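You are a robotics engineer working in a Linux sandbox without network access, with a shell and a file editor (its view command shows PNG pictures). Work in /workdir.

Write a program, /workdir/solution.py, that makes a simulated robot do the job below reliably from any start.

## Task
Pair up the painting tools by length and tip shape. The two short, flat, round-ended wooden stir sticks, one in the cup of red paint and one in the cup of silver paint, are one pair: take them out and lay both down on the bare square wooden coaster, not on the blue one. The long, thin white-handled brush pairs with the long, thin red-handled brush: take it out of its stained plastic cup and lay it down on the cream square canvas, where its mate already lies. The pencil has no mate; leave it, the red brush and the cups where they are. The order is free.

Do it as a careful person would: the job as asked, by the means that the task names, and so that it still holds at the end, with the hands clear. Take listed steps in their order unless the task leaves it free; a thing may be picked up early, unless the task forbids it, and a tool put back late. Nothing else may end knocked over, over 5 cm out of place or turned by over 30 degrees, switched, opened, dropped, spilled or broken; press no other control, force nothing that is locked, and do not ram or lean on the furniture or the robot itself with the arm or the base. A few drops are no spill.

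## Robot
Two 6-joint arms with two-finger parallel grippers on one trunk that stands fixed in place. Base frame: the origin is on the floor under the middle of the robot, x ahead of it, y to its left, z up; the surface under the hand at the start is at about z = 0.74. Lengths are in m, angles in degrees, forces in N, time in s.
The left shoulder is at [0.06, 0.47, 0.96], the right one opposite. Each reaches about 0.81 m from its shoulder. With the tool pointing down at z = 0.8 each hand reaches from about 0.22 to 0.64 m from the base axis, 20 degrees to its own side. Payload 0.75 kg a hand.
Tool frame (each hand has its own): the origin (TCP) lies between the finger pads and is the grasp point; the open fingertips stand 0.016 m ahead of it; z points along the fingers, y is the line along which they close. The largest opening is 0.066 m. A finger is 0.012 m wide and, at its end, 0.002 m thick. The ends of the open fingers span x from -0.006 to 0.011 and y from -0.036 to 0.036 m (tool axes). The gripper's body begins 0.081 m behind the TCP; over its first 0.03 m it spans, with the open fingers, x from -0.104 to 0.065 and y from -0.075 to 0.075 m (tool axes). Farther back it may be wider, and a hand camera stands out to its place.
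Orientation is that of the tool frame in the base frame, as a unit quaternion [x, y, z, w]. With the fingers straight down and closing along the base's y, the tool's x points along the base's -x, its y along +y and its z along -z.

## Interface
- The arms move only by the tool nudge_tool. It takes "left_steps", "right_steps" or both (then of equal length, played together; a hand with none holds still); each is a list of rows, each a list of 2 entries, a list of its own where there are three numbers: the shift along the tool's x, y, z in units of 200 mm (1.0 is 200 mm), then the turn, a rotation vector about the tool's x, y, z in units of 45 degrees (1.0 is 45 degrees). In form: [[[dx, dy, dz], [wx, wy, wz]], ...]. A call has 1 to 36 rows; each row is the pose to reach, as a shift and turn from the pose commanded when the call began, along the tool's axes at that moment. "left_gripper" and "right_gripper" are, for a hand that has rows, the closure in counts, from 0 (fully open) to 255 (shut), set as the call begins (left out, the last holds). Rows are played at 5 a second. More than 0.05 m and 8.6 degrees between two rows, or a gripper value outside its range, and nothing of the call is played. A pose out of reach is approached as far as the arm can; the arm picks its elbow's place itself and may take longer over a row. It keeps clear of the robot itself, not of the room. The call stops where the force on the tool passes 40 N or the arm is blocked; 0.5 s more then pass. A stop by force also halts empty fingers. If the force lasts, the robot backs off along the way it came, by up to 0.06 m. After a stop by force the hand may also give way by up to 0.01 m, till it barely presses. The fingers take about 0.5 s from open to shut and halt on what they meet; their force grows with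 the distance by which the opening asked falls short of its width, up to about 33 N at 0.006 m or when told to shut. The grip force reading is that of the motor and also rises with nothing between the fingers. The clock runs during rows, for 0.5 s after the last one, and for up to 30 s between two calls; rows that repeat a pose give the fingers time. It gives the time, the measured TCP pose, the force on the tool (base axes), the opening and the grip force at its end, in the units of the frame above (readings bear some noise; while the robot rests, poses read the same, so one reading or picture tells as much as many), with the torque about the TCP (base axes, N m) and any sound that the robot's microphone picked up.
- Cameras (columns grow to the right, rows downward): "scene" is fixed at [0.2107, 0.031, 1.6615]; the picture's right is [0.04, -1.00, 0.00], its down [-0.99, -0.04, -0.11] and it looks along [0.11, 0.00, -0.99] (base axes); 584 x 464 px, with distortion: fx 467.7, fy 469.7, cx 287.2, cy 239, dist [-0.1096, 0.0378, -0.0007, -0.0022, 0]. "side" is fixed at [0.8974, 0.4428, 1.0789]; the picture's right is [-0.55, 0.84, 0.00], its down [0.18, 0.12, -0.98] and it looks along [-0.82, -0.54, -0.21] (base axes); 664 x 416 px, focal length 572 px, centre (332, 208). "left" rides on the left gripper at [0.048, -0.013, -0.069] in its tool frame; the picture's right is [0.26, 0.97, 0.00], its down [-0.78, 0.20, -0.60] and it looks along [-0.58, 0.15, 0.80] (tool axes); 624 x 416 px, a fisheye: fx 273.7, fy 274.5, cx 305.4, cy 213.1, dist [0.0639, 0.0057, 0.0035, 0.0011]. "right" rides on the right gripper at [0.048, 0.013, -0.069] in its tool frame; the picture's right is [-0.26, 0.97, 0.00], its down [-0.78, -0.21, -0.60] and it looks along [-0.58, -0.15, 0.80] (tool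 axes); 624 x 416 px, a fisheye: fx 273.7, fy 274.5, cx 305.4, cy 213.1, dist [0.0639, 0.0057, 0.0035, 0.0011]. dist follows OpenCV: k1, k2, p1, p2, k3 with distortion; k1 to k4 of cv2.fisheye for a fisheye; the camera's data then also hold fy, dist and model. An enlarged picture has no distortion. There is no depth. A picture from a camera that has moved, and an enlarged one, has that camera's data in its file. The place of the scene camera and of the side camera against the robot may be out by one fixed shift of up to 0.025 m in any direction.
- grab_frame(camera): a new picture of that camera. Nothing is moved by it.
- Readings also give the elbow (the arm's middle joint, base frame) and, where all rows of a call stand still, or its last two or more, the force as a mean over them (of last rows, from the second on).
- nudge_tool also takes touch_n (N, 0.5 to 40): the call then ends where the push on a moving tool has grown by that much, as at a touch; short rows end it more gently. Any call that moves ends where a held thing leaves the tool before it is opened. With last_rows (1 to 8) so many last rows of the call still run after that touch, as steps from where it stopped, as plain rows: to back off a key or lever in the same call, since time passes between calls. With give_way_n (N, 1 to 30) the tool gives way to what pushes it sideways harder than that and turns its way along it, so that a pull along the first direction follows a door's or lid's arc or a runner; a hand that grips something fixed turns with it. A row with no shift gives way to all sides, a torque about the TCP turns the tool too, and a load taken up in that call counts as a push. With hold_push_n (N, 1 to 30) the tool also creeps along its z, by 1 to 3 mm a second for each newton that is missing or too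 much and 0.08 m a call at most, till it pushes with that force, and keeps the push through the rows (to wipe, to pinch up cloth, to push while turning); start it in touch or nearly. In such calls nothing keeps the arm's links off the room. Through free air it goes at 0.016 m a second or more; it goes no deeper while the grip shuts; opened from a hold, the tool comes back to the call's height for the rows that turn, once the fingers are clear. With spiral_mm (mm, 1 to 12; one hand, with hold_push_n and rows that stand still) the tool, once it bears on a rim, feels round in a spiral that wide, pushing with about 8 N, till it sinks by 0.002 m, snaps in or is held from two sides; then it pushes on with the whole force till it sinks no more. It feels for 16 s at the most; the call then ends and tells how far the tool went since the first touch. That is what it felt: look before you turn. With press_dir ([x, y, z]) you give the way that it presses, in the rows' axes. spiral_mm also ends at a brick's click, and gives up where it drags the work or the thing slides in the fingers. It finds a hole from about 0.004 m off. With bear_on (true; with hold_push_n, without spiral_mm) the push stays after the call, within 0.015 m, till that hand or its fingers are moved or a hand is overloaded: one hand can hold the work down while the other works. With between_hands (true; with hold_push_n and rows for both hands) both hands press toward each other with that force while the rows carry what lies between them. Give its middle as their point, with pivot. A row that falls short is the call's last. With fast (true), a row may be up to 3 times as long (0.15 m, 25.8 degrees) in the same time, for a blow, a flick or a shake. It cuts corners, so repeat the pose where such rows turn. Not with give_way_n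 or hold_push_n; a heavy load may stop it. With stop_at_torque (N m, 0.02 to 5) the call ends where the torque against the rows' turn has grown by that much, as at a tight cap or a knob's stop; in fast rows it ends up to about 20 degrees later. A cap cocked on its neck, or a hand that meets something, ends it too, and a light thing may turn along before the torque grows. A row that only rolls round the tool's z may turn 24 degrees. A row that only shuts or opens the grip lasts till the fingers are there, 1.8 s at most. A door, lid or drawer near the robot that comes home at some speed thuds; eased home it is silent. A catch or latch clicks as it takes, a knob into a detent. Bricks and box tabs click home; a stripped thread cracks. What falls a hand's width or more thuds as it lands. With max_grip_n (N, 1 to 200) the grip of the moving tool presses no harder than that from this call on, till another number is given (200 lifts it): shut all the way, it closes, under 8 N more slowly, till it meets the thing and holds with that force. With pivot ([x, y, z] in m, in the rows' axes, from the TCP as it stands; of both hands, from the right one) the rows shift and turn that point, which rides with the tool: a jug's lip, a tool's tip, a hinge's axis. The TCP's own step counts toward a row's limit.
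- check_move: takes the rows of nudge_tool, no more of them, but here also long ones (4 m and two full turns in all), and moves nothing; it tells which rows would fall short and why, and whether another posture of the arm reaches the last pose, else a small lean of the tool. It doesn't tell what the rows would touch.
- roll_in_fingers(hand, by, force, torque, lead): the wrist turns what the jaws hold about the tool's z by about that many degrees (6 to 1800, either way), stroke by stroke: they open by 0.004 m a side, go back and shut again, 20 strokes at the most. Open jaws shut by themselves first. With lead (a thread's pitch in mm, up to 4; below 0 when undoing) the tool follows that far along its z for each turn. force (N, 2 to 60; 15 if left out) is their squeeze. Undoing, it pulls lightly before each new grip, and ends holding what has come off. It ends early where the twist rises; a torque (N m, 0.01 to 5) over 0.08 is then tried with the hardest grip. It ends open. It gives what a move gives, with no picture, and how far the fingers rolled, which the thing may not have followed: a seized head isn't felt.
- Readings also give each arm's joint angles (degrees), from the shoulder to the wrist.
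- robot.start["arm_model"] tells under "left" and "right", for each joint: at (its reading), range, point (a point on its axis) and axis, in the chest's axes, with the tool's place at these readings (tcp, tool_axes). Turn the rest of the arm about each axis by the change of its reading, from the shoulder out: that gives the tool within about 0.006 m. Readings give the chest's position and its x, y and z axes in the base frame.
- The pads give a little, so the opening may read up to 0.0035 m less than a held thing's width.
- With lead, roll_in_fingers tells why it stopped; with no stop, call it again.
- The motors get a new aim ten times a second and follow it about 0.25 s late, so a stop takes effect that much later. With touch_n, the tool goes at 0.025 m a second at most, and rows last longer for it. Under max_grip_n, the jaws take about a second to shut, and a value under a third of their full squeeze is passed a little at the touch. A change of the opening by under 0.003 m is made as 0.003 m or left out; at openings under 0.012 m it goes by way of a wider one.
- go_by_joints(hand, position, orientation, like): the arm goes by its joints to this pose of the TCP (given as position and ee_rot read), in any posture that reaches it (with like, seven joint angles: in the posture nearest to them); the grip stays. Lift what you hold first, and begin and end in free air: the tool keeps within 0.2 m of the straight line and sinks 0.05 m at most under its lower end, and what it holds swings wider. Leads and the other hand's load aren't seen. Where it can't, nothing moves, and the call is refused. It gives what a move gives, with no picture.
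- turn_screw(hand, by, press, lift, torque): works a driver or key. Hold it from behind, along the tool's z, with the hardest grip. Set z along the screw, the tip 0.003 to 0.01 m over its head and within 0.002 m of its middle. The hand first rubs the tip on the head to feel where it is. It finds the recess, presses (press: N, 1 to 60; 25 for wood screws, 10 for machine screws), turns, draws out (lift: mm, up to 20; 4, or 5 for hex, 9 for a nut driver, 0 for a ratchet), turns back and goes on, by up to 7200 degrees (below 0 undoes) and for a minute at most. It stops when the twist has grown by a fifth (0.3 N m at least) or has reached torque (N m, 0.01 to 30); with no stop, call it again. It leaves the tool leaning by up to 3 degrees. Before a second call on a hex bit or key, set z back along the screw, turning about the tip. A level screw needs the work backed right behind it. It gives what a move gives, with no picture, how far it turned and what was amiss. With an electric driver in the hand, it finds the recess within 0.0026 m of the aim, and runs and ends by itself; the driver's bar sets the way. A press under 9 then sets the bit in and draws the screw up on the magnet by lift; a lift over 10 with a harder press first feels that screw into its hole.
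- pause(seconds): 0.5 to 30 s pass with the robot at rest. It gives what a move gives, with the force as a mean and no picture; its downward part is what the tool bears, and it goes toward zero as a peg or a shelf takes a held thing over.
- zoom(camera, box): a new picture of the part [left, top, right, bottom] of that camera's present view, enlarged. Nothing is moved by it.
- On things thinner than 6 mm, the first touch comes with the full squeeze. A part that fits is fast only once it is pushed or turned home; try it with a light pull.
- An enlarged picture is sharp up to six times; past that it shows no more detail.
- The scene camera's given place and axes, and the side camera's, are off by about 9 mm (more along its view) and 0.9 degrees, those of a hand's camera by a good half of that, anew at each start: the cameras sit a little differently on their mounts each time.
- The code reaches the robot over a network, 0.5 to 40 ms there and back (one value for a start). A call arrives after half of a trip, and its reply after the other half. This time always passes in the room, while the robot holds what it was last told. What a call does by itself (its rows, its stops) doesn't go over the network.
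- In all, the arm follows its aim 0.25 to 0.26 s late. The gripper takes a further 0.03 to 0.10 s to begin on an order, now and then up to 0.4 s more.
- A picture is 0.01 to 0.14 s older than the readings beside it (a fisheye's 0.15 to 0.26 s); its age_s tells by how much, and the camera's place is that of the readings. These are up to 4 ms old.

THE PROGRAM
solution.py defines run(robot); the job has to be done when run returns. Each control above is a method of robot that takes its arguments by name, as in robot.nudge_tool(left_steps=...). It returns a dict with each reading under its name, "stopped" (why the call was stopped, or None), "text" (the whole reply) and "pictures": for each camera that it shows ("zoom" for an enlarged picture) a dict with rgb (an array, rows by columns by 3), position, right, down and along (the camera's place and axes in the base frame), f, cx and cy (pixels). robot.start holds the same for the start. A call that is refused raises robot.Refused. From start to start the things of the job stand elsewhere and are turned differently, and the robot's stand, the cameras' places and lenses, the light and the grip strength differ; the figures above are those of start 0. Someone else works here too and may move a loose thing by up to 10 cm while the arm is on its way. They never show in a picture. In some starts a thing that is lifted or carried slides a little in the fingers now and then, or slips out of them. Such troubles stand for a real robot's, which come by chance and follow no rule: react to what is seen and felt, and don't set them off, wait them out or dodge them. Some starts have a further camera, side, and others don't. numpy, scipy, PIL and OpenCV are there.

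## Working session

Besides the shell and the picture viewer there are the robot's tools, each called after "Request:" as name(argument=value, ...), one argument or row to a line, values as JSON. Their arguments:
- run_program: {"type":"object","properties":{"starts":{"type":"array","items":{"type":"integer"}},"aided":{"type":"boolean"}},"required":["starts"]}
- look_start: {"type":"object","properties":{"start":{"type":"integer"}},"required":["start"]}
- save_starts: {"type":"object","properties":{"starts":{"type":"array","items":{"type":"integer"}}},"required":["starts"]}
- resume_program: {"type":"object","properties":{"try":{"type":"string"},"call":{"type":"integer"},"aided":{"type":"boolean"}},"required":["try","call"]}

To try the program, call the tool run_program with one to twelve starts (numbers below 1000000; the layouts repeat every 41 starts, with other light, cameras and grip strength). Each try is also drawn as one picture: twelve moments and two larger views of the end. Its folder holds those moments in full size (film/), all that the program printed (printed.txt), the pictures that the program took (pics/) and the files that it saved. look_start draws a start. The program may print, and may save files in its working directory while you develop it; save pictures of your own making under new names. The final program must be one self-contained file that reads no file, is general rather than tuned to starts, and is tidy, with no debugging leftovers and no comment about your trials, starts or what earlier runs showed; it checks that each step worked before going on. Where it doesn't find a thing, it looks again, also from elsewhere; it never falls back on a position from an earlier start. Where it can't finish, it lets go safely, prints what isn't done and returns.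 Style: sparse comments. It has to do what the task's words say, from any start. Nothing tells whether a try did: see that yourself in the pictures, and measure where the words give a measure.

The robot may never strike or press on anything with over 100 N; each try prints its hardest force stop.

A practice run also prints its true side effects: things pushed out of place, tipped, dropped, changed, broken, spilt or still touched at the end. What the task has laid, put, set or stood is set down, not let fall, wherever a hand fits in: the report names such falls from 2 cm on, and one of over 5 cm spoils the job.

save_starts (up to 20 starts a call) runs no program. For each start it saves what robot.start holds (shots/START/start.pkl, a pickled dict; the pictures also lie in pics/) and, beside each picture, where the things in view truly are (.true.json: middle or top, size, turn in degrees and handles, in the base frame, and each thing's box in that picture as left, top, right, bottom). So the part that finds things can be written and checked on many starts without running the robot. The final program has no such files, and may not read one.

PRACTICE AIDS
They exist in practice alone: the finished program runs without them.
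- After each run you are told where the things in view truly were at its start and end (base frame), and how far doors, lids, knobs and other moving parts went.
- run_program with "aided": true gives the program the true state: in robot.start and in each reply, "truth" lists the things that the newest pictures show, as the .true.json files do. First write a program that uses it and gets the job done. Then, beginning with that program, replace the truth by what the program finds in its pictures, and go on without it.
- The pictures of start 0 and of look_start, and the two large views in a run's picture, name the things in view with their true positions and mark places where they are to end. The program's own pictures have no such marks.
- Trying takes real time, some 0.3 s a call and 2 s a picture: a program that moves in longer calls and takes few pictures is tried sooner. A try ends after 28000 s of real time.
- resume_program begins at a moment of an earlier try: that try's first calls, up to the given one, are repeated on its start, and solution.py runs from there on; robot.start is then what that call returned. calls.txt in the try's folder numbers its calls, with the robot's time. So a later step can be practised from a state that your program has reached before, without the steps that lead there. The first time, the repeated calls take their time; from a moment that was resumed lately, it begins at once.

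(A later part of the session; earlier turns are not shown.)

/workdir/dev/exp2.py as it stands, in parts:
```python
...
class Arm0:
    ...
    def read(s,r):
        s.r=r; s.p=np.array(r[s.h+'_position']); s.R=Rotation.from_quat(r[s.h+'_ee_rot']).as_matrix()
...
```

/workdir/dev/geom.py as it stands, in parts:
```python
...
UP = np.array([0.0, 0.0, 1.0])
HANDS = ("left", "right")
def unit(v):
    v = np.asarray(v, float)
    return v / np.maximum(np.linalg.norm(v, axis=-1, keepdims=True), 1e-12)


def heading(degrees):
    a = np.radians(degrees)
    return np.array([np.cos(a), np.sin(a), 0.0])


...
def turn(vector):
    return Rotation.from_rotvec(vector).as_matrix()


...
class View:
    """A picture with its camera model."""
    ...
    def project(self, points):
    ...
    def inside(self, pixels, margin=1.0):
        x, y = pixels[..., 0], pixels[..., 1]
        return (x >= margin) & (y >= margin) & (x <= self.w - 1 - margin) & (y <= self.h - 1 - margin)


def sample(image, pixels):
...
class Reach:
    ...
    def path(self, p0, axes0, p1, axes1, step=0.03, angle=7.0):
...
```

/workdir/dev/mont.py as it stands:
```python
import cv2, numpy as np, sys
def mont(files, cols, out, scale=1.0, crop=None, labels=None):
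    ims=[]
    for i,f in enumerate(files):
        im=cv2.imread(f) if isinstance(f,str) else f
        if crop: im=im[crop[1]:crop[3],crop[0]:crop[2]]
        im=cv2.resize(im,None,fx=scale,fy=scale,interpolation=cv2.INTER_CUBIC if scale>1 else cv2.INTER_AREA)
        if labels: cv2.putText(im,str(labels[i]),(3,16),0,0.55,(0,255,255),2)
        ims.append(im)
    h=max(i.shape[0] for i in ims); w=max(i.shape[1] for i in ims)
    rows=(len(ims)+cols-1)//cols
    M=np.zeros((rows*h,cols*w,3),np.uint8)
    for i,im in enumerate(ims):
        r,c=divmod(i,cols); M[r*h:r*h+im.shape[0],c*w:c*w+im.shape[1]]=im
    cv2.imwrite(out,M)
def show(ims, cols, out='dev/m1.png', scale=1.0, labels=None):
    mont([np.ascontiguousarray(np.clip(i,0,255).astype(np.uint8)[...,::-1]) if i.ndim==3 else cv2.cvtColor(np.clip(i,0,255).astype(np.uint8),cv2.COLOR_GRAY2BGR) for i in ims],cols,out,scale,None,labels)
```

View /workdir/dev/m1.png

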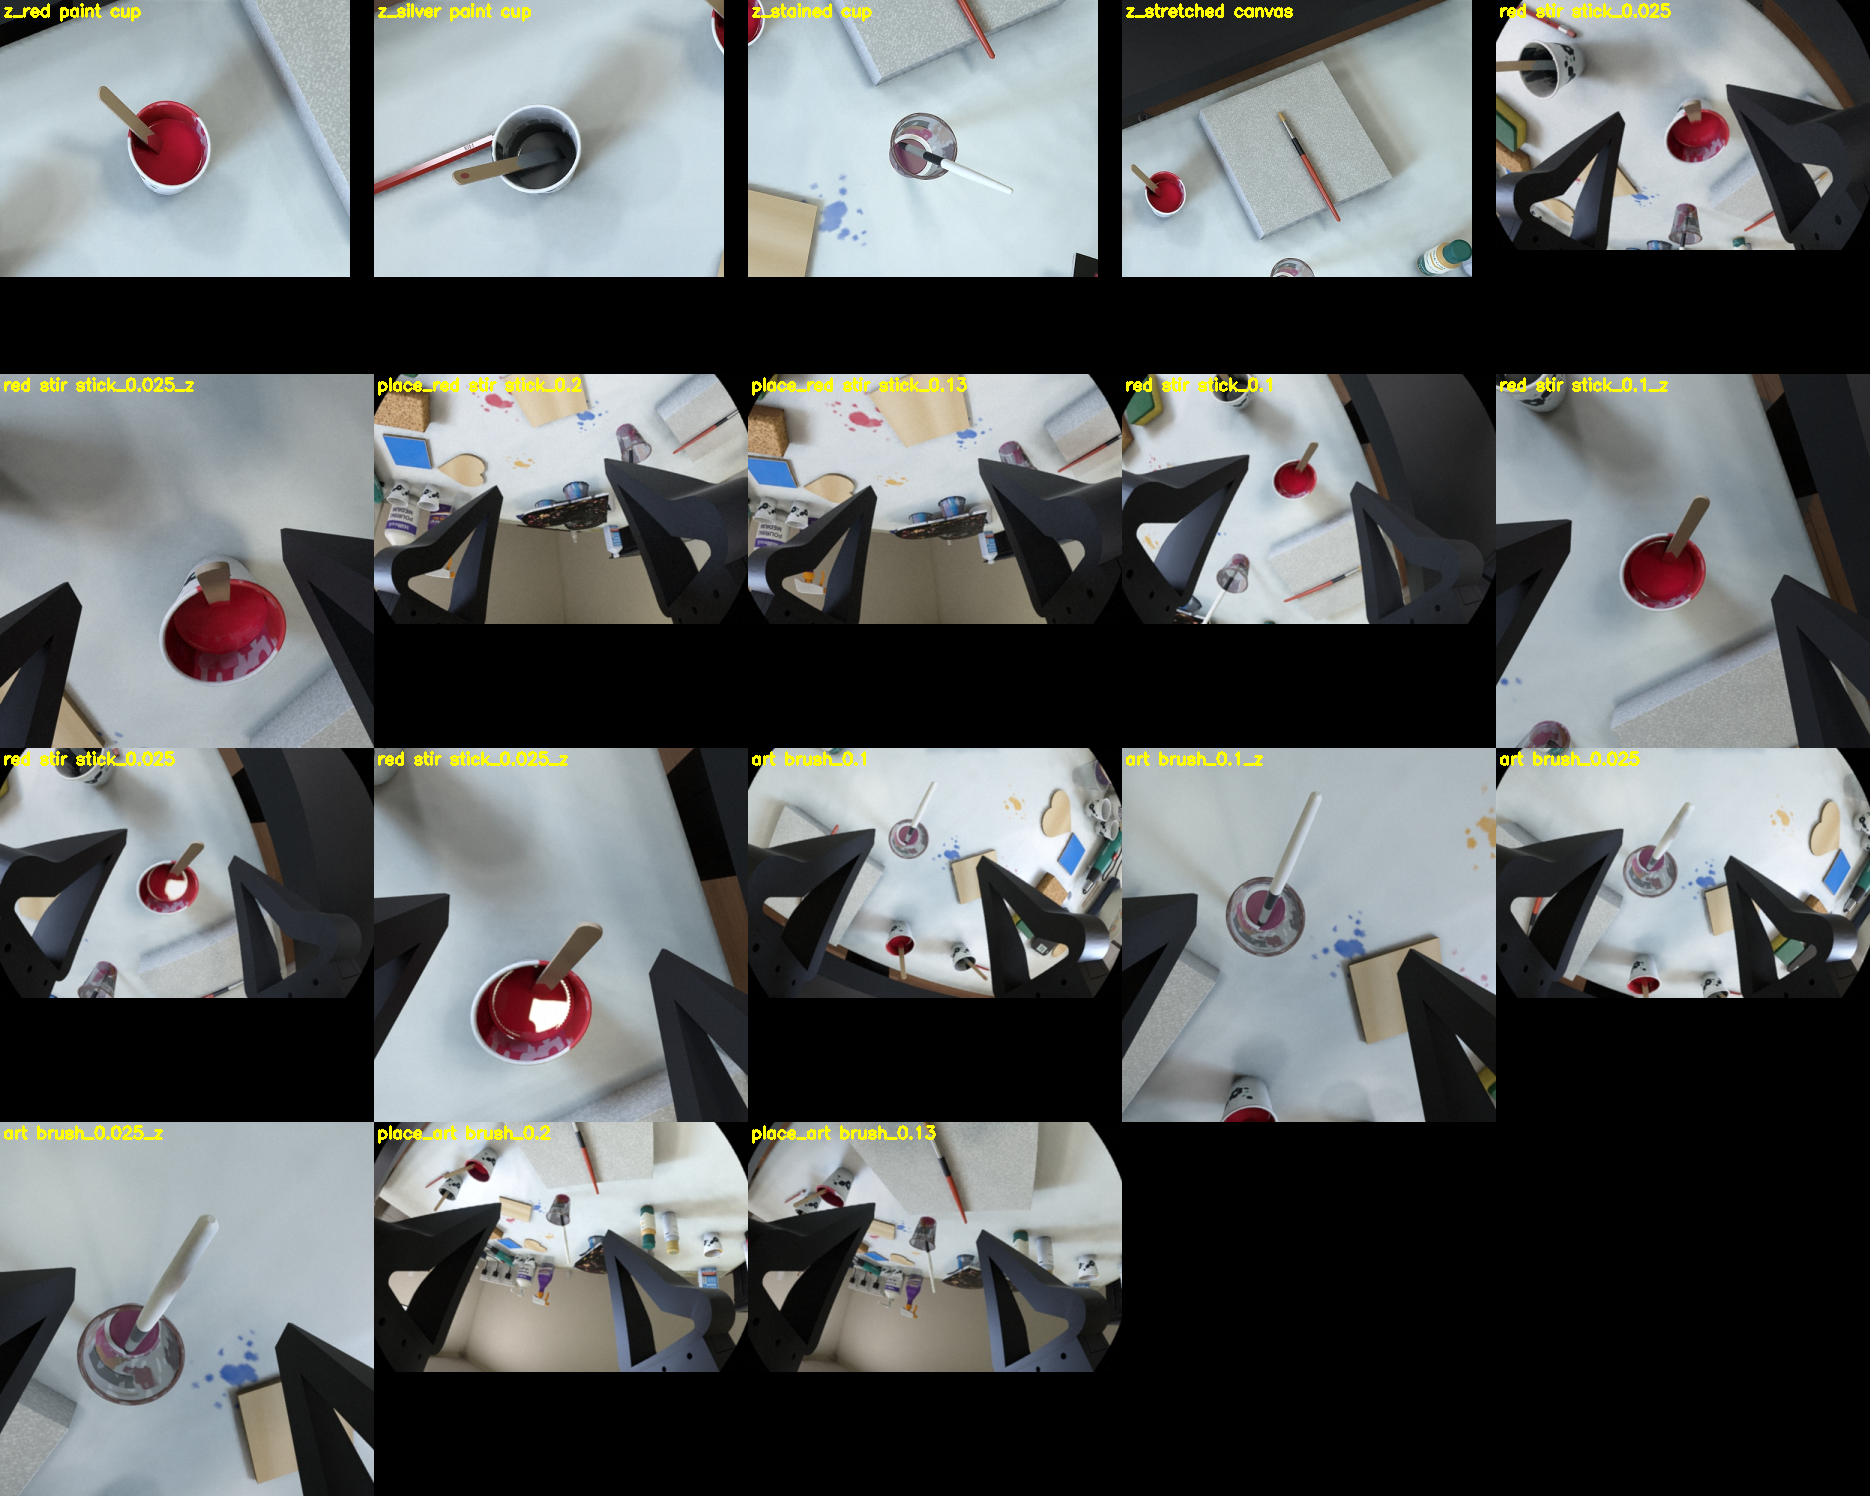

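```bash
cd /workdir; cat > dev/ident.py <<'E'
import sys,pickle,copy; sys.path.insert(0,'dev')
from geom import *
from mont import *
np.set_printoptions(precision=1,suppress=True,linewidth=200)
def circle(c,r,z,n=40):
    a=np.linspace(0,2*np.pi,n,endpoint=False); P=np.c_[c[0]+r*np.cos(a),c[1]+r*np.sin(a),np.full(n,z)]; return P,np.c_[-np.sin(a),np.cos(a),0*a]
def square(c,s,yaw,z,n=12):
    P=[];Tn=[]
    for k in range(4):
        o=heading(yaw+90*k); t=heading(yaw+90*k+90)
        for x in np.linspace(-.45,.45,n): P.append(np.array([c[0],c[1],z])+o*s/2+t*x*s); Tn.append(t)
    return np.array(P),np.array(Tn)
def stick(t):
    az=t['yaw']-90; u=heading(az)*np.sin(np.radians(t['tilt']))+UP*np.cos(np.radians(t['tilt'])); w=heading(az+90)
    P=[np.array(t['centre'])+u*s+w*y for y in(-.005,.005) for s in np.linspace(0.005,.05,10)]
    return np.array(P),np.tile(u,(20,1))
def model(T):
    off=np.array(T['red paint cup']['centre'])-[0.31,0,0.768]
    M=[circle(T['red paint cup']['centre'],.0265,.7955),circle(T['silver paint cup']['centre'],.0265,.7955),circle(T['stained cup']['centre'],.026,.8005),
       square(T['square coaster']['centre'],.095,T['square coaster']['yaw'],.745),square(T['stretched canvas']['centre'],.2,0,.776),
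       stick(T['red stir stick']),stick(T['silver stir stick'])]
    return np.vstack([m[0] for m in M]),np.vstack([m[1] for m in M])
def moved(V,x,about):
    W=copy.copy(V); R=turn(x[:3]); W.axes=R@V.axes; W.origin=about+R@(V.origin-about)+x[3:]; return W
def fit(V,P,Tn,about,mask):
    im=cv2.GaussianBlur(V.rgb,(0,0),0.8)
    gx=cv2.Sobel(im,cv2.CV_32F,1,0)/8; gy=cv2.Sobel(im,cv2.CV_32F,0,1)/8
    G=np.dstack([(gx*gx).sum(2),(gx*gy).sum(2),(gy*gy).sum(2)]); tr=G[...,0]+G[...,2]
    G=G/(tr+150)[...,None]; G[mask]=0
    Gs=cv2.GaussianBlur(G,(0,0),2.0)
    def geo(x):
        W=moved(V,x,about); p=W.project(P); t=unit(W.project(P+Tn*1e-3)-p); return W,p,np.c_[-t[:,1],t[:,0]]
    def sc(x):
        W,p,n=geo(x); g=sample(Gs,p); ok=W.inside(p,3)
        return (ok*(g[:,0]*(n[:,0]**2-.5)+2*g[:,1]*n[:,0]*n[:,1]+g[:,2]*(n[:,1]**2-.5))).sum()
    rng=np.random.default_rng(0)
    X=np.c_[rng.normal(0,np.radians(3),(1500,3)),rng.normal(0,.007,(1500,3))]
    S=np.array([sc(x) for x in X]); best=[]
    for x in X[np.argsort(-S)[:10]]:
        for rad in (10,7,5,3,2,2):
            W,p,n=geo(x); o=np.arange(-rad,rad+.1,.5); q=p[:,None]+n[:,None]*o[None,:,None]
            ex,ey=sample(gx,q),sample(gy,q); e=np.linalg.norm(ex*n[:,None,0:1]+ey*n[:,None,1:2],axis=2)
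            e=e/(e+25)*np.exp(-.5*(o/rad)**2*.5); k=e.argmax(1); ok=W.inside(p,rad)&(sample(mask.astype(np.float32),p)<.1)&(e.max(1)>.15)
            tgt=q[np.arange(len(p)),k][ok]; nn=n[ok]
            if ok.sum()<20: break
            r=least_squares(lambda y:np.r_[((moved(V,y,about).project(P[ok])-tgt)*nn).sum(1),y[:3]/.2,y[3:]/.04],x,loss='cauchy',f_scale=max(.7,rad/4),x_scale=[.01]*3+[.002]*3,max_nfev=8)
            x=r.x
        best.append((sc(x),x,(np.abs(r.fun[:-6])<1).sum(),ok.sum()))
    return max(best,key=lambda b:b[0])
if __name__=='__main__':
  out={}
  for s in sys.argv[1:]:
    L=pickle.load(open(f'runs/004_start{s}/log.pkl','rb')); P,Tn=model(L[0]['truth']); ims=[]
    for h in HANDS:
        F=[l for l in L if l['hand']==h and not l['tag'].endswith('_z')]
        mx=np.sort([l['pic']['rgb'].mean(2) for l in F],0)[-1]; mask=cv2.dilate((mx<110).astype(np.uint8),np.ones((9,9)))>0
        for l in F:
            if l['tag'].startswith('place'): continue
            V=View(l['pic']); tcp=np.array(l['read'][h+'_position']); R=Rotation.from_quat(l['read'][h+'_ee_rot']).as_matrix()
            sc,x,ni,n=fit(V,P,Tn,tcp,mask); out[s,h,l['tag']]=x
            print(s,h[0],l['tag'].ljust(24),'w',np.degrees(x[:3]),'wtool',np.degrees(R.T@x[:3]),'d',x[3:]*1e3,'dtool',R.T@x[3:]*1e3,ni,n)
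            im=V.rgb.copy()
            for p in moved(V,x,tcp).project(P): cv2.circle(im,tuple(np.clip(p,-1e3,1e3).round().astype(int)),1,(0,255,0),-1)
            ims.append(im)
    pickle.dump(out,open(f'dev/ident{s}.pkl','wb'))
    show(ims,4,out=f'dev/id{s}.png',scale=.7)
E
(python3 dev/ident.py 0 1 2 > dev/a.txt & python3 dev/ident.py 4 10 15 > dev/b.txt; wait); cat dev/a.txt dev/b.txt | grep -v '_0.05 '
```

```text
0 l red stir stick_0.1       w [ 1.9  3.  -0.2] wtool [-3.3  0.8 -0.9] d [10.9  4.  -5.1] dtool [-11.7  -4.9   1.3] 128 155
0 l red stir stick_0.025     w [2.2 2.3 0.5] wtool [-2.9  0.  -1.6] d [ 9.8  4.4 -4.6] dtool [-11.1  -3.8   1. ] 77 107
0 l art brush_0.1            w [0.5 4.4 0.9] wtool [ 2.2 -4.  -0.3] d [ 0.8 14.4 -9.6] dtool [  2.1 -13.4  10.8] 169 208
0 l art brush_0.025          w [0.1 2.9 1.5] wtool [ 1.5 -2.7 -1. ] d [ -6.6  14.  -10.3] dtool [ -4.8 -15.5   9.1] 93 111
0 r silver stir stick_0.1    w [-1.9 -0.3  1.3] wtool [ 0.4  1.9 -1.3] d [  4.1  -1.1 -13.2] dtool [-2.6 -3.7 13.1] 177 207
0 r silver stir stick_0.025  w [-3.  -0.9  2.2] wtool [ 1.1  3.1 -2. ] d [  3.2  -0.6 -10.9] dtool [-2.5 -2.9 10.7] 92 96
0 r red stir stick_0.1       w [-0.2 -1.9  1.1] wtool [ 1.8 -1.1 -0.6] d [10.   4.5 -8.3] dtool [-12.1  -4.    5.2] 169 206
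0 r red stir stick_0.025     w [-1.8 -1.6  1.7] wtool [ 2.7  0.2 -1. ] d [  6.8  -1.8 -16.3] dtool [-7.9 -6.  14.8] 103 135
1 l red stir stick_0.1       w [-2.6  0.4 -1. ] wtool [1.1 2.1 1.4] d [-3.1 -6.8 14.6] dtool [ 11.5  -2.7 -11.4] 148 183
1 l red stir stick_0.025     w [-2.3 -2.1 -0.1] wtool [2.9 0.2 1.1] d [-5.4 -6.2 12.2] dtool [11.8 -0.7 -8.8] 88 116
1 l art brush_0.1            w [-1.   0.6 -1.7] wtool [-1.2 -0.9  1.3] d [0.7 1.1 9.1] dtool [ 4.1 -0.7 -8.2] 150 182
1 l art brush_0.025          w [-1.1  0.2 -1.3] wtool [-1.3 -0.6  0.9] d [-0.   2.6 10.1] dtool [ 4.3 -2.4 -9.2] 109 127
1 r silver stir stick_0.1    w [0.3 1.9 1.6] wtool [-1.1 -0.7 -2.1] d [-4.8  4.3  5.2] dtool [-2.9  3.9 -6.7] 118 138
1 r silver stir stick_0.025  w [-0.1  1.7  1.6] wtool [-1.  -0.2 -2.1] d [-4.9  3.   6.7] dtool [-1.3  4.3 -7.6] 93 96
1 r red stir stick_0.1       w [2.1 0.4 2. ] wtool [-2.  -1.2 -1.8] d [-7.5  1.   2.6] dtool [ 4.3  6.  -3.1] 140 184
1 r red stir stick_0.025     w [2.  0.4 1.8] wtool [-1.9 -1.2 -1.7] d [-7.5  1.   3.2] dtool [ 4.2  6.  -3.7] 106 153
2 l red stir stick_0.1       w [-4.1  1.8  2.1] wtool [ 2.3  4.2 -1.4] d [ -0.5 -12.5  10.8] dtool [12.3 -8.6 -7. ] 134 170
2 l red stir stick_0.025     w [-4.  -0.7  1.5] wtool [ 3.6  2.4 -0.3] d [ -0.5 -11.4   8.6] dtool [10.8 -7.7 -5.1] 86 113
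2 l art brush_0.1            w [-2.4  3.7 -0. ] wtool [-0.9 -4.2 -0.3] d [ -7.    9.3 -14.5] dtool [ -8.1 -11.   12.6] 155 197
2 l art brush_0.025          w [-5.   0.3  0.9] wtool [-4.  -2.  -2.4] d [-5.6  5.2  0.2] dtool [-3.2 -6.8 -1.5] 144 160
2 r silver stir stick_0.1    w [ 1.6 -1.6 -0.1] wtool [ 1.7 -1.2  0.7] d [ 2.3 -0.   2.7] dtool [ 1.3 -2.3 -2.4] 132 163
2 r silver stir stick_0.025  w [ 0.4 -1.8  0.5] wtool [ 1.9 -0.1  0.1] d [1.6 0.8 4.5] dtool [ 1.  -1.7 -4.4] 103 112
2 r red stir stick_0.1       w [ 1.8 -1.2 -0.8] wtool [-0.5 -2.2  0.8] d [-4.9 -2.4 -1.3] dtool [4.7 1.9 2.3] 153 193
2 r red stir stick_0.025     w [ 2.1 -1.9 -0.6] wtool [-0.1 -2.8  0.6] d [-5.4 -1.5 -0.9] dtool [4.5 2.9 1.8] 125 162
4 l red stir stick_0.1       w [-1.6 -2.2 -1.9] wtool [ 1.8 -0.4  2.7] d [-1.5 -8.5  5.5] dtool [ 8.5 -5.  -2.7] 124 161
4 l red stir stick_0.025     w [-1.6 -3.7 -1.6] wtool [ 3.  -1.4  2.8] d [-4.9 -7.9  4. ] dtool [ 9.9 -2.1 -0.6] 94 125
4 l art brush_0.1            w [-0.8 -2.  -3.1] wtool [-2.4  1.6  2.5] d [-3.1 -2.4  5.7] dtool [-1.5  1.3 -6.6] 158 200
4 l art brush_0.025          w [-1.1 -2.  -3.3] wtool [-2.7  1.5  2.6] d [-2.7 -2.9  5.3] dtool [-1.5  1.8 -6.2] 106 122
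4 r silver stir stick_0.1    w [ 0.3 -0.8  2.3] wtool [ 1.5 -0.2 -1.9] d [-2.   1.3 12.7] dtool [  2.6   1.6 -12.5] 156 177
4 r silver stir stick_0.025  w [-0.2 -1.2  2.9] wtool [ 2.   0.4 -2.4] d [-3.8  2.  12.7] dtool [  1.7   3.2 -12.9] 130 142
4 r red stir stick_0.1       w [ 1.1 -1.3  1.7] wtool [ 0.6 -1.7 -1.6] d [-3.9  3.9  9.6] dtool [ 2.6  5.5 -9.2] 152 185
4 r red stir stick_0.025     w [ 1.3 -1.5  2. ] wtool [ 0.8 -2.  -1.8] d [-3.8  3.9  9.8] dtool [ 2.6  5.3 -9.5] 116 148
10 l red stir stick_0.1       w [-1.4  2.7  5.6] wtool [ 1.1  2.9 -5.6] d [ 1.3 -3.6  6.8] dtool [ 3.8 -3.5 -5.8] 115 146
10 l red stir stick_0.025     w [0.8 3.5 7. ] wtool [-0.5  1.8 -7.7] d [ 1.2 -6.6 11.1] dtool [ 7.4 -5.6 -9.1] 86 108
10 l art brush_0.1            w [-4.7  1.2  4. ] wtool [-2.4 -2.7 -5.1] d [ 0.4 -5.1  0.6] dtool [-1.1  5.  -0.9] 179 214
10 l art brush_0.025          w [-5.5  0.2  5.1] wtool [-3.  -2.  -6.5] d [-4.  -1.4  0.5] dtool [-3.8 -0.1 -1.9] 125 137
10 r silver stir stick_0.1    w [-1.2  1.7  1.3] wtool [-1.4  0.8 -1.8] d [ 0.4 -6.2  2.4] dtool [ 6.6  0.7 -0.2] 144 170
10 r silver stir stick_0.025  w [-2.5  1.4  1.9] wtool [-1.1  2.2 -2.4] d [-0.2 -4.9  4.2] dtool [ 5.9  1.1 -2.4] 94 97
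10 r red stir stick_0.1       w [-0.9  0.5  1.9] wtool [ 0.5  0.9 -1.9] d [ 2.  -5.7 -0.3] dtool [ 2.5 -5.4  0.7] 159 190
10 r red stir stick_0.025     w [-1.   0.2  1.9] wtool [ 0.8  0.8 -1.8] d [ 1.5 -4.3 -0.2] dtool [ 1.9 -4.1  0.5] 141 175
15 l red stir stick_0.1       w [-0.9  0.8  1.8] wtool [ 0.7  1.2 -1.7] d [ 2.8 -2.  -1.5] dtool [-1.1 -3.4  1.3] 134 166
15 l red stir stick_0.025     w [-0.3  0.4  2.7] wtool [ 0.8  0.5 -2.6] d [ 1.6 -3.4 -0.6] dtool [ 1.  -3.5  1. ] 81 112
15 l art brush_0.1            w [-2.4  0.7  1.9] wtool [-1.2 -1.4 -2.5] d [-7.3  2.5 -5.8] dtool [-7.6 -4.9  3.3] 168 200
15 l art brush_0.025          w [-2.4  0.3  2.1] wtool [-1.3 -1.  -2.7] d [-8.3  2.3 -6.2] dtool [-8.6 -5.1  3.3] 80 95
15 r silver stir stick_0.1    w [ 2.4  2.6 -4.6] wtool [-3.5 -2.9  3.6] d [ 1.  -4.7 -1.8] dtool [ 3.9 -0.1  3.3] 164 199
15 r silver stir stick_0.025  w [ 1.1  2.5 -5.2] wtool [-3.8 -1.5  4.2] d [-0.1 -4.6  0.1] dtool [4.2 1.  1.4] 124 138
15 r red stir stick_0.1       w [ 2.   3.9 -3.9] wtool [-4.2  1.3  3.8] d [ 0.6 -7.6  0.1] dtool [ 5.  -5.8 -0. ] 156 198
15 r red stir stick_0.025     w [ 2.1  3.9 -4.7] wtool [-4.2  1.2  4.8] d [ 1.  -7.9  0. ] dtool [ 4.9 -6.3 -0.1] 136 175
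```

```bash
cd /workdir; cat > dev/fing.py <<'E'
import sys,pickle,copy; sys.path.insert(0,'dev')
from geom import *
from mont import *
np.set_printoptions(precision=1,suppress=True,linewidth=200)
ims=[];D=[]
for s in (0,1,2,4,10,15):
    L=pickle.load(open(f'runs/004_start{s}/log.pkl','rb'))
    for h in HANDS:
        F=[l for l in L if l['hand']==h and not l['tag'].endswith('_z')]
        mx=np.sort([l['pic']['rgb'].mean(2) for l in F],0)[-2]
        V=View(F[0]['pic']); tcp=np.array(F[0]['read'][h+'_position']); R=Rotation.from_quat(F[0]['read'][h+'_ee_rot']).as_matrix()
        V.origin=R.T@(V.origin-tcp); V.axes=R.T@V.axes
        if s==0: print(h,V.origin*1e3,V.axes.T*100)
        im=np.dstack([mx]*3); D.append((s,h,V,mx))
        for sy in (-1,1):
            for x in (-.006,.006):
                p=V.project(np.array([x,sy*.033,.016])); cv2.circle(im,tuple(p.round().astype(int)),2,(255,0,0),-1)
        ims.append(im[90:330,90:530])
pickle.dump(D,open('dev/fing.pkl','wb'))
show(ims,4,scale=1.0)
E
python3 dev/fing.py
```

```text
left [ 47.9 -13.  -69.5] [[ 25.7  96.6   0.1]
 [-77.6  20.7 -59.6]
 [-57.6  15.3  80.3]]
right [ 48.1  13.5 -68.7] [[-25.6  96.7  -0. ]
 [-77.6 -20.6 -59.6]
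 [-57.7 -15.2  80.3]]
```

View /workdir/dev/m1.png

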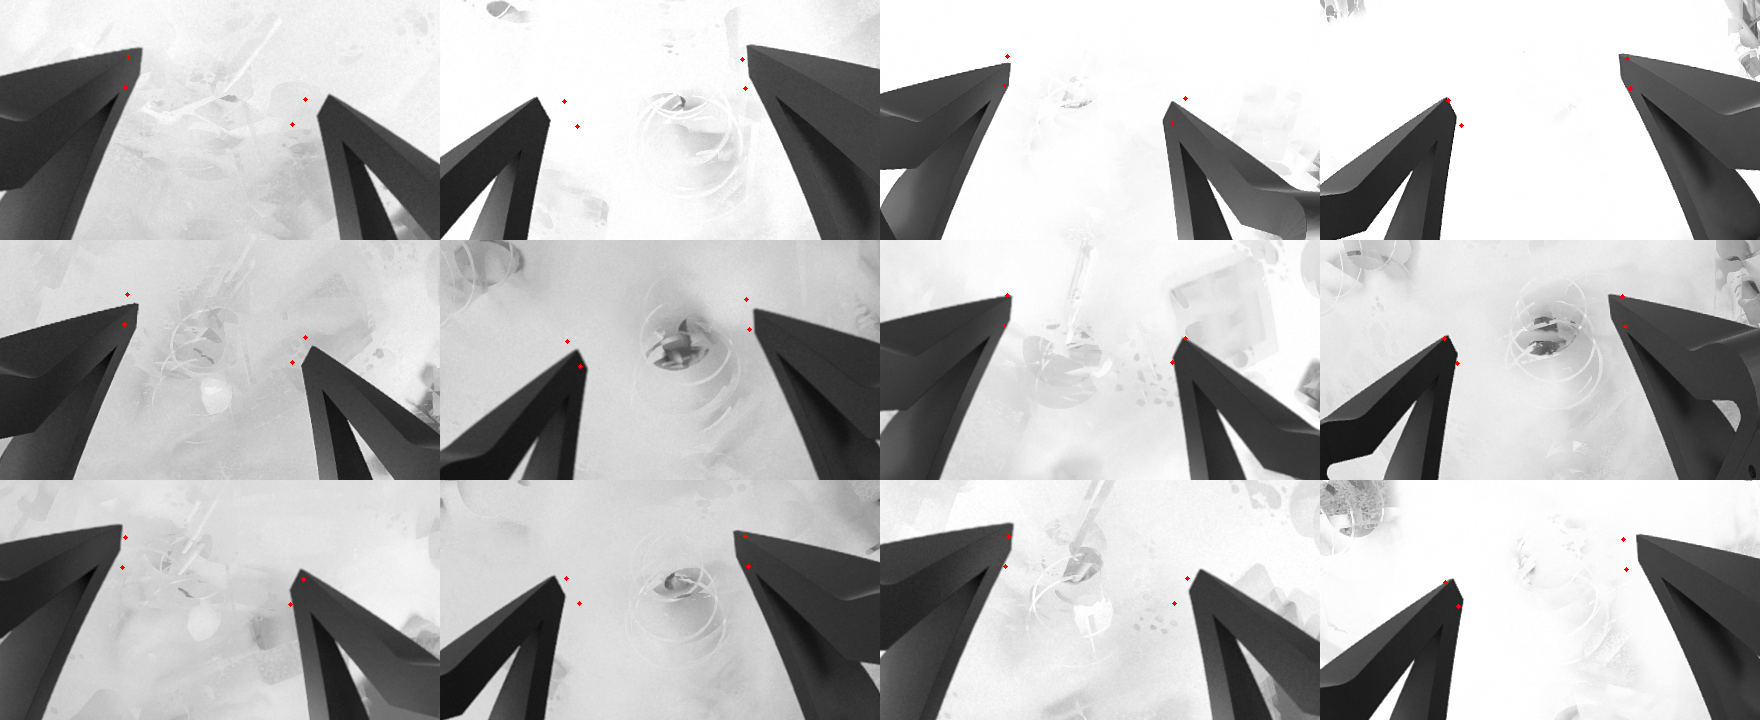

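```bash
cd /workdir; cat > dev/fing2.py <<'E'
import sys,pickle,copy; sys.path.insert(0,'dev')
from geom import *
from mont import *
np.set_printoptions(precision=2,suppress=True,linewidth=200)
D=pickle.load(open('dev/fing.pkl','rb'))
def model(m):
    wx,x1,y1,x2,yo,y2=m; P=[];T=[]
    for sy in (-1,1):
        A=np.array([wx,.033*sy,.016]);B=np.array([-wx,.033*sy,.016]);C=np.array([wx,yo*sy,.016]);E=np.array([x1,y1*sy,-.014]);F=np.array([x2,y2*sy,-.014])
        for a,b,n,lo,hi in ((A,B,5,.2,.8),(C,E,10,.05,.8),(B,F,10,.05,.8)):
            for t in np.linspace(lo,hi,n): P.append(a+(b-a)*t); T.append(unit(b-a))
    return np.array(P),np.array(T)
def moved(V,x):
    W=copy.copy(V); W.axes=turn(x[3:])@V.axes; W.origin=V.origin+x[:3]; return W
m=np.array([.005,.011,.041,-.011,.0345,.033]); X=np.zeros((12,6))
SD=[]
for s,h,V,mx in D:
    big=cv2.resize(mx,None,fx=3,fy=3,interpolation=cv2.INTER_CUBIC)
    bg=cv2.blur(cv2.dilate(big,np.ones((21,21))),(9,9)); fg=cv2.blur(cv2.erode(big,np.ones((21,21))),(9,9))
    M=big<np.where(bg-fg>60,(bg+fg)/2,110)
    M=cv2.morphologyEx(M.astype(np.uint8),cv2.MORPH_OPEN,np.ones((3,3)))
    n,lab,st,_=cv2.connectedComponentsWithStats(M); M=np.isin(lab,[i for i in range(1,n) if st[i,4]>30000]); M=ndimage.binary_fill_holes(np.pad(M,((0,1),(1,1)),constant_values=0))[:-1,1:-1]
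    SD.append(((ndimage.distance_transform_edt(~M)-ndimage.distance_transform_edt(M))/3).astype(np.float32))
def res(i,m,x):
    p=moved(D[i][2],x).project(model(m)[0]); q=(p+.5)*3-.5
    return np.r_[ndimage.map_coordinates(SD[i],[q[:,1],q[:,0]],order=1),x[:3]/.004*.5,x[3:]/.007*.5]
for i in range(12):
    rng=np.random.default_rng(0); C=np.c_[rng.normal(0,.004,(2000,3)),np.zeros((2000,3))]
    X[i]=min(C,key=lambda x:np.minimum(np.abs(res(i,m,x)),6).sum())
r=least_squares(lambda v:np.r_[np.concatenate([res(i,v[:6],v[6+6*i:12+6*i]) for i in range(12)]),(v[5]-.033)/.0005],np.r_[m,X.ravel()],x_scale=1e-3,diff_step=None,loss='soft_l1',f_scale=.5)
print(r.x[:6]*1e3); X=r.x[6:].reshape(12,6)
for i in range(12): print(D[i][:2],X[i,:3]*1e3,np.degrees(X[i,3:]),np.abs(res(i,r.x[:6],X[i])[:-6]).mean())
print(X.mean(0)*1e3)
pickle.dump({D[i][:2]:X[i] for i in range(12)},open('dev/mounts.pkl','wb'))
E
python3 dev/fing2.py
```

```text
[  5.04  12.39  42.97 -12.75  33.74  34.34]
(0, 'left') [-6.35 -3.72  3.84] [ 0.84 -0.57  0.49] 0.21328766175196506
(0, 'right') [-10.2    0.57  12.7 ] [-0.52 -0.86 -0.23] 0.23727063925936817
(1, 'left') [ 5.21  1.51 -9.85] [0.64 0.47 0.01] 0.23322819602675737
(1, 'right') [-1.17  0.42 -4.56] [-1.15  0.12  0.36] 0.27536886755842716
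(2, 'left') [ 1.52 -2.14 -1.14] [1.19 0.15 0.33] 0.22867396036162974
(2, 'right') [ 2.73 -2.78 -0.78] [-0.4   0.35  0.03] 0.1965790555626154
(4, 'left') [ 0.37  0.28 -4.57] [ 0.73  0.25 -0.14] 0.17331668217899276
(4, 'right') [  2.33   1.91 -10.79] [-0.92 -0.02  0.43] 0.24775904504582286
(10, 'left') [-3.91  2.64 -2.28] [ 0.43 -0.21 -0.23] 0.1650596816430334
(10, 'right') [-2.66  3.09  0.26] [-0.6  -0.73  0.12] 0.19843723084777593
(15, 'left') [-6.21  0.03  2.12] [ 0.83 -0.49  0.58] 0.18185946002602577
(15, 'right') [-2.86 -4.63  1.12] [-0.38  0.16  0.14] 0.1666430572932586
[-1.77 -0.23 -1.16  1.   -2.01  2.75]
```

```bash
cd /workdir; python3 - <<'E'
import re
s=open('dev/fing2.py').read()
s=s.replace("(v[5]-.033)/.0005","(v[5]-.033)/.01").replace("x[3:]/.007*.5","x[3:]/.005*.5").replace("x[:3]/.004*.5","x[:3]/.006*.5")
s=s.replace("loss='soft_l1',f_scale=.5)","loss='soft_l1',f_scale=1.5)")
s+='''
I={}
for s in (0,1,2,4,10,15): I.update(pickle.load(open(f'dev/ident{s}.pkl','rb')))
E=[]
for i in range(12):
    s,h,V,_=D[i]; L=pickle.load(open(f'runs/004_start{s}/log.pkl','rb'))
    for l in L:
        if (str(s),h,l['tag']) in I:
            x=I[str(s),h,l['tag']]; R=Rotation.from_quat(l['read'][h+'_ee_rot']).as_matrix()
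            Rc=turn(x[:3])@R; oc=Rc@V.origin+x[3:]
            Rt=Rc@turn(X[i,3:]).T; d=oc-Rt@(V.origin+X[i,:3]); E.append(np.r_[d*1e3,R.T@d*1e3])
            if l['tag'].endswith('25'): print(s,h,l['tag'],d*1e3)
E=np.array(E); print(E.mean(0),E.std(0))
'''
open('dev/fing2.py','w').write(s)
E
python3 dev/fing2.py
```

```text
[  5.02  12.33  43.   -13.04  33.75  34.46]
(0, 'left') [-6.62 -4.31  3.85] [ 0.55 -0.43  0.32] 0.2275853318348527
(0, 'right') [-10.44   0.91  12.69] [-0.32 -0.7  -0.13] 0.25548681198153644
(1, 'left') [ 5.1   1.25 -9.82] [ 0.51  0.51 -0.06] 0.2449550224095583
(1, 'right') [-1.27  0.91 -4.49] [-0.91  0.13  0.48] 0.28940107733011244
(2, 'left') [ 1.35 -3.29 -0.79] [ 0.69  0.11 -0.04] 0.27563806137070057
(2, 'right') [ 2.71 -2.66 -0.77] [-0.36  0.34  0.07] 0.1978079853206873
(4, 'left') [ 0.27  0.02 -4.57] [ 0.61  0.29 -0.2 ] 0.1795148797292495
(4, 'right') [  2.25   2.31 -10.76] [-0.75 -0.01  0.52] 0.24529752299189567
(10, 'left') [-4.06  2.45 -2.32] [ 0.33 -0.13 -0.27] 0.17278957842499948
(10, 'right') [-2.82  3.16  0.13] [-0.58 -0.62  0.15] 0.205802643619827
(15, 'left') [-6.44 -0.76  2.16] [ 0.44 -0.38  0.37] 0.22483838165178896
(15, 'right') [-2.9  -4.41  1.12] [-0.27  0.15  0.2 ] 0.17909792486578227
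[-1.9  -0.37 -1.13 -0.11 -1.06  2.05]
0 left red stir stick_0.025 [ 2.76  9.45 -0.49]
0 left red stir stick_0.025 [2.47 3.9  1.51]
0 left art brush_0.025 [ 0.71 11.27 -4.68]
0 right silver stir stick_0.025 [ 5.47 -5.86  4.8 ]
0 right red stir stick_0.025 [ 2.34 -7.5  -1.32]
0 right red stir stick_0.025 [-4.67 -3.64 -4.36]
1 left red stir stick_0.025 [ 0.74 -7.28  3.23]
1 left red stir stick_0.025 [-2.79 -5.46  1.64]
1 left art brush_0.025 [-2.42  2.15 -0.57]
1 right silver stir stick_0.025 [-2.93  1.02  3.11]
1 right red stir stick_0.025 [-6.68 -0.45 -1.1 ]
1 right red stir stick_0.025 [-8.46 -0.48 -1.05]
2 left red stir stick_0.025 [ 0.89 -7.29  7.72]
2 left red stir stick_0.025 [-2.64 -7.74  7.24]
2 left art brush_0.025 [-5.28  0.83 -0.34]
2 right silver stir stick_0.025 [-1.2   3.15  2.94]
2 right red stir stick_0.025 [-4.92  2.29 -1.84]
2 right red stir stick_0.025 [-2.29  0.9  -1.13]
4 left red stir stick_0.025 [-3.94 -7.54 -0.15]
4 left red stir stick_0.025 [-5.57 -8.18 -0.21]
4 left art brush_0.025 [-1.63 -3.35  1.17]
4 right silver stir stick_0.025 [-0.34  1.46  2.04]
4 right red stir stick_0.025 [-1.7   1.63 -1.01]
4 right red stir stick_0.025 [-0.92  1.65 -0.83]
10 left red stir stick_0.025 [-2.79 -9.36  9.01]
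10 left red stir stick_0.025 [  0.03 -11.7   10.38]
10 left art brush_0.025 [-0.63  2.55 -0.72]
10 right silver stir stick_0.025 [ 4.24 -7.3   5.19]
10 right red stir stick_0.025 [ 1.8  -9.41  0.12]
10 right red stir stick_0.025 [-1.89 -8.15 -0.39]
15 left red stir stick_0.025 [-5.43 -2.16  1.39]
15 left red stir stick_0.025 [-3.48 -6.66  3.69]
15 left art brush_0.025 [-2.25  3.33 -1.93]
15 right silver stir stick_0.025 [-4.05 -7.14  2.29]
15 right red stir stick_0.025 [-3.67 -6.51  1.7 ]
15 right red stir stick_0.025 [-1.19 -3.58  1.77]
[-1.14 -2.4   1.17  2.6  -2.16 -0.66] [3.35 5.44 3.74 4.35 4.54 3.43]
```

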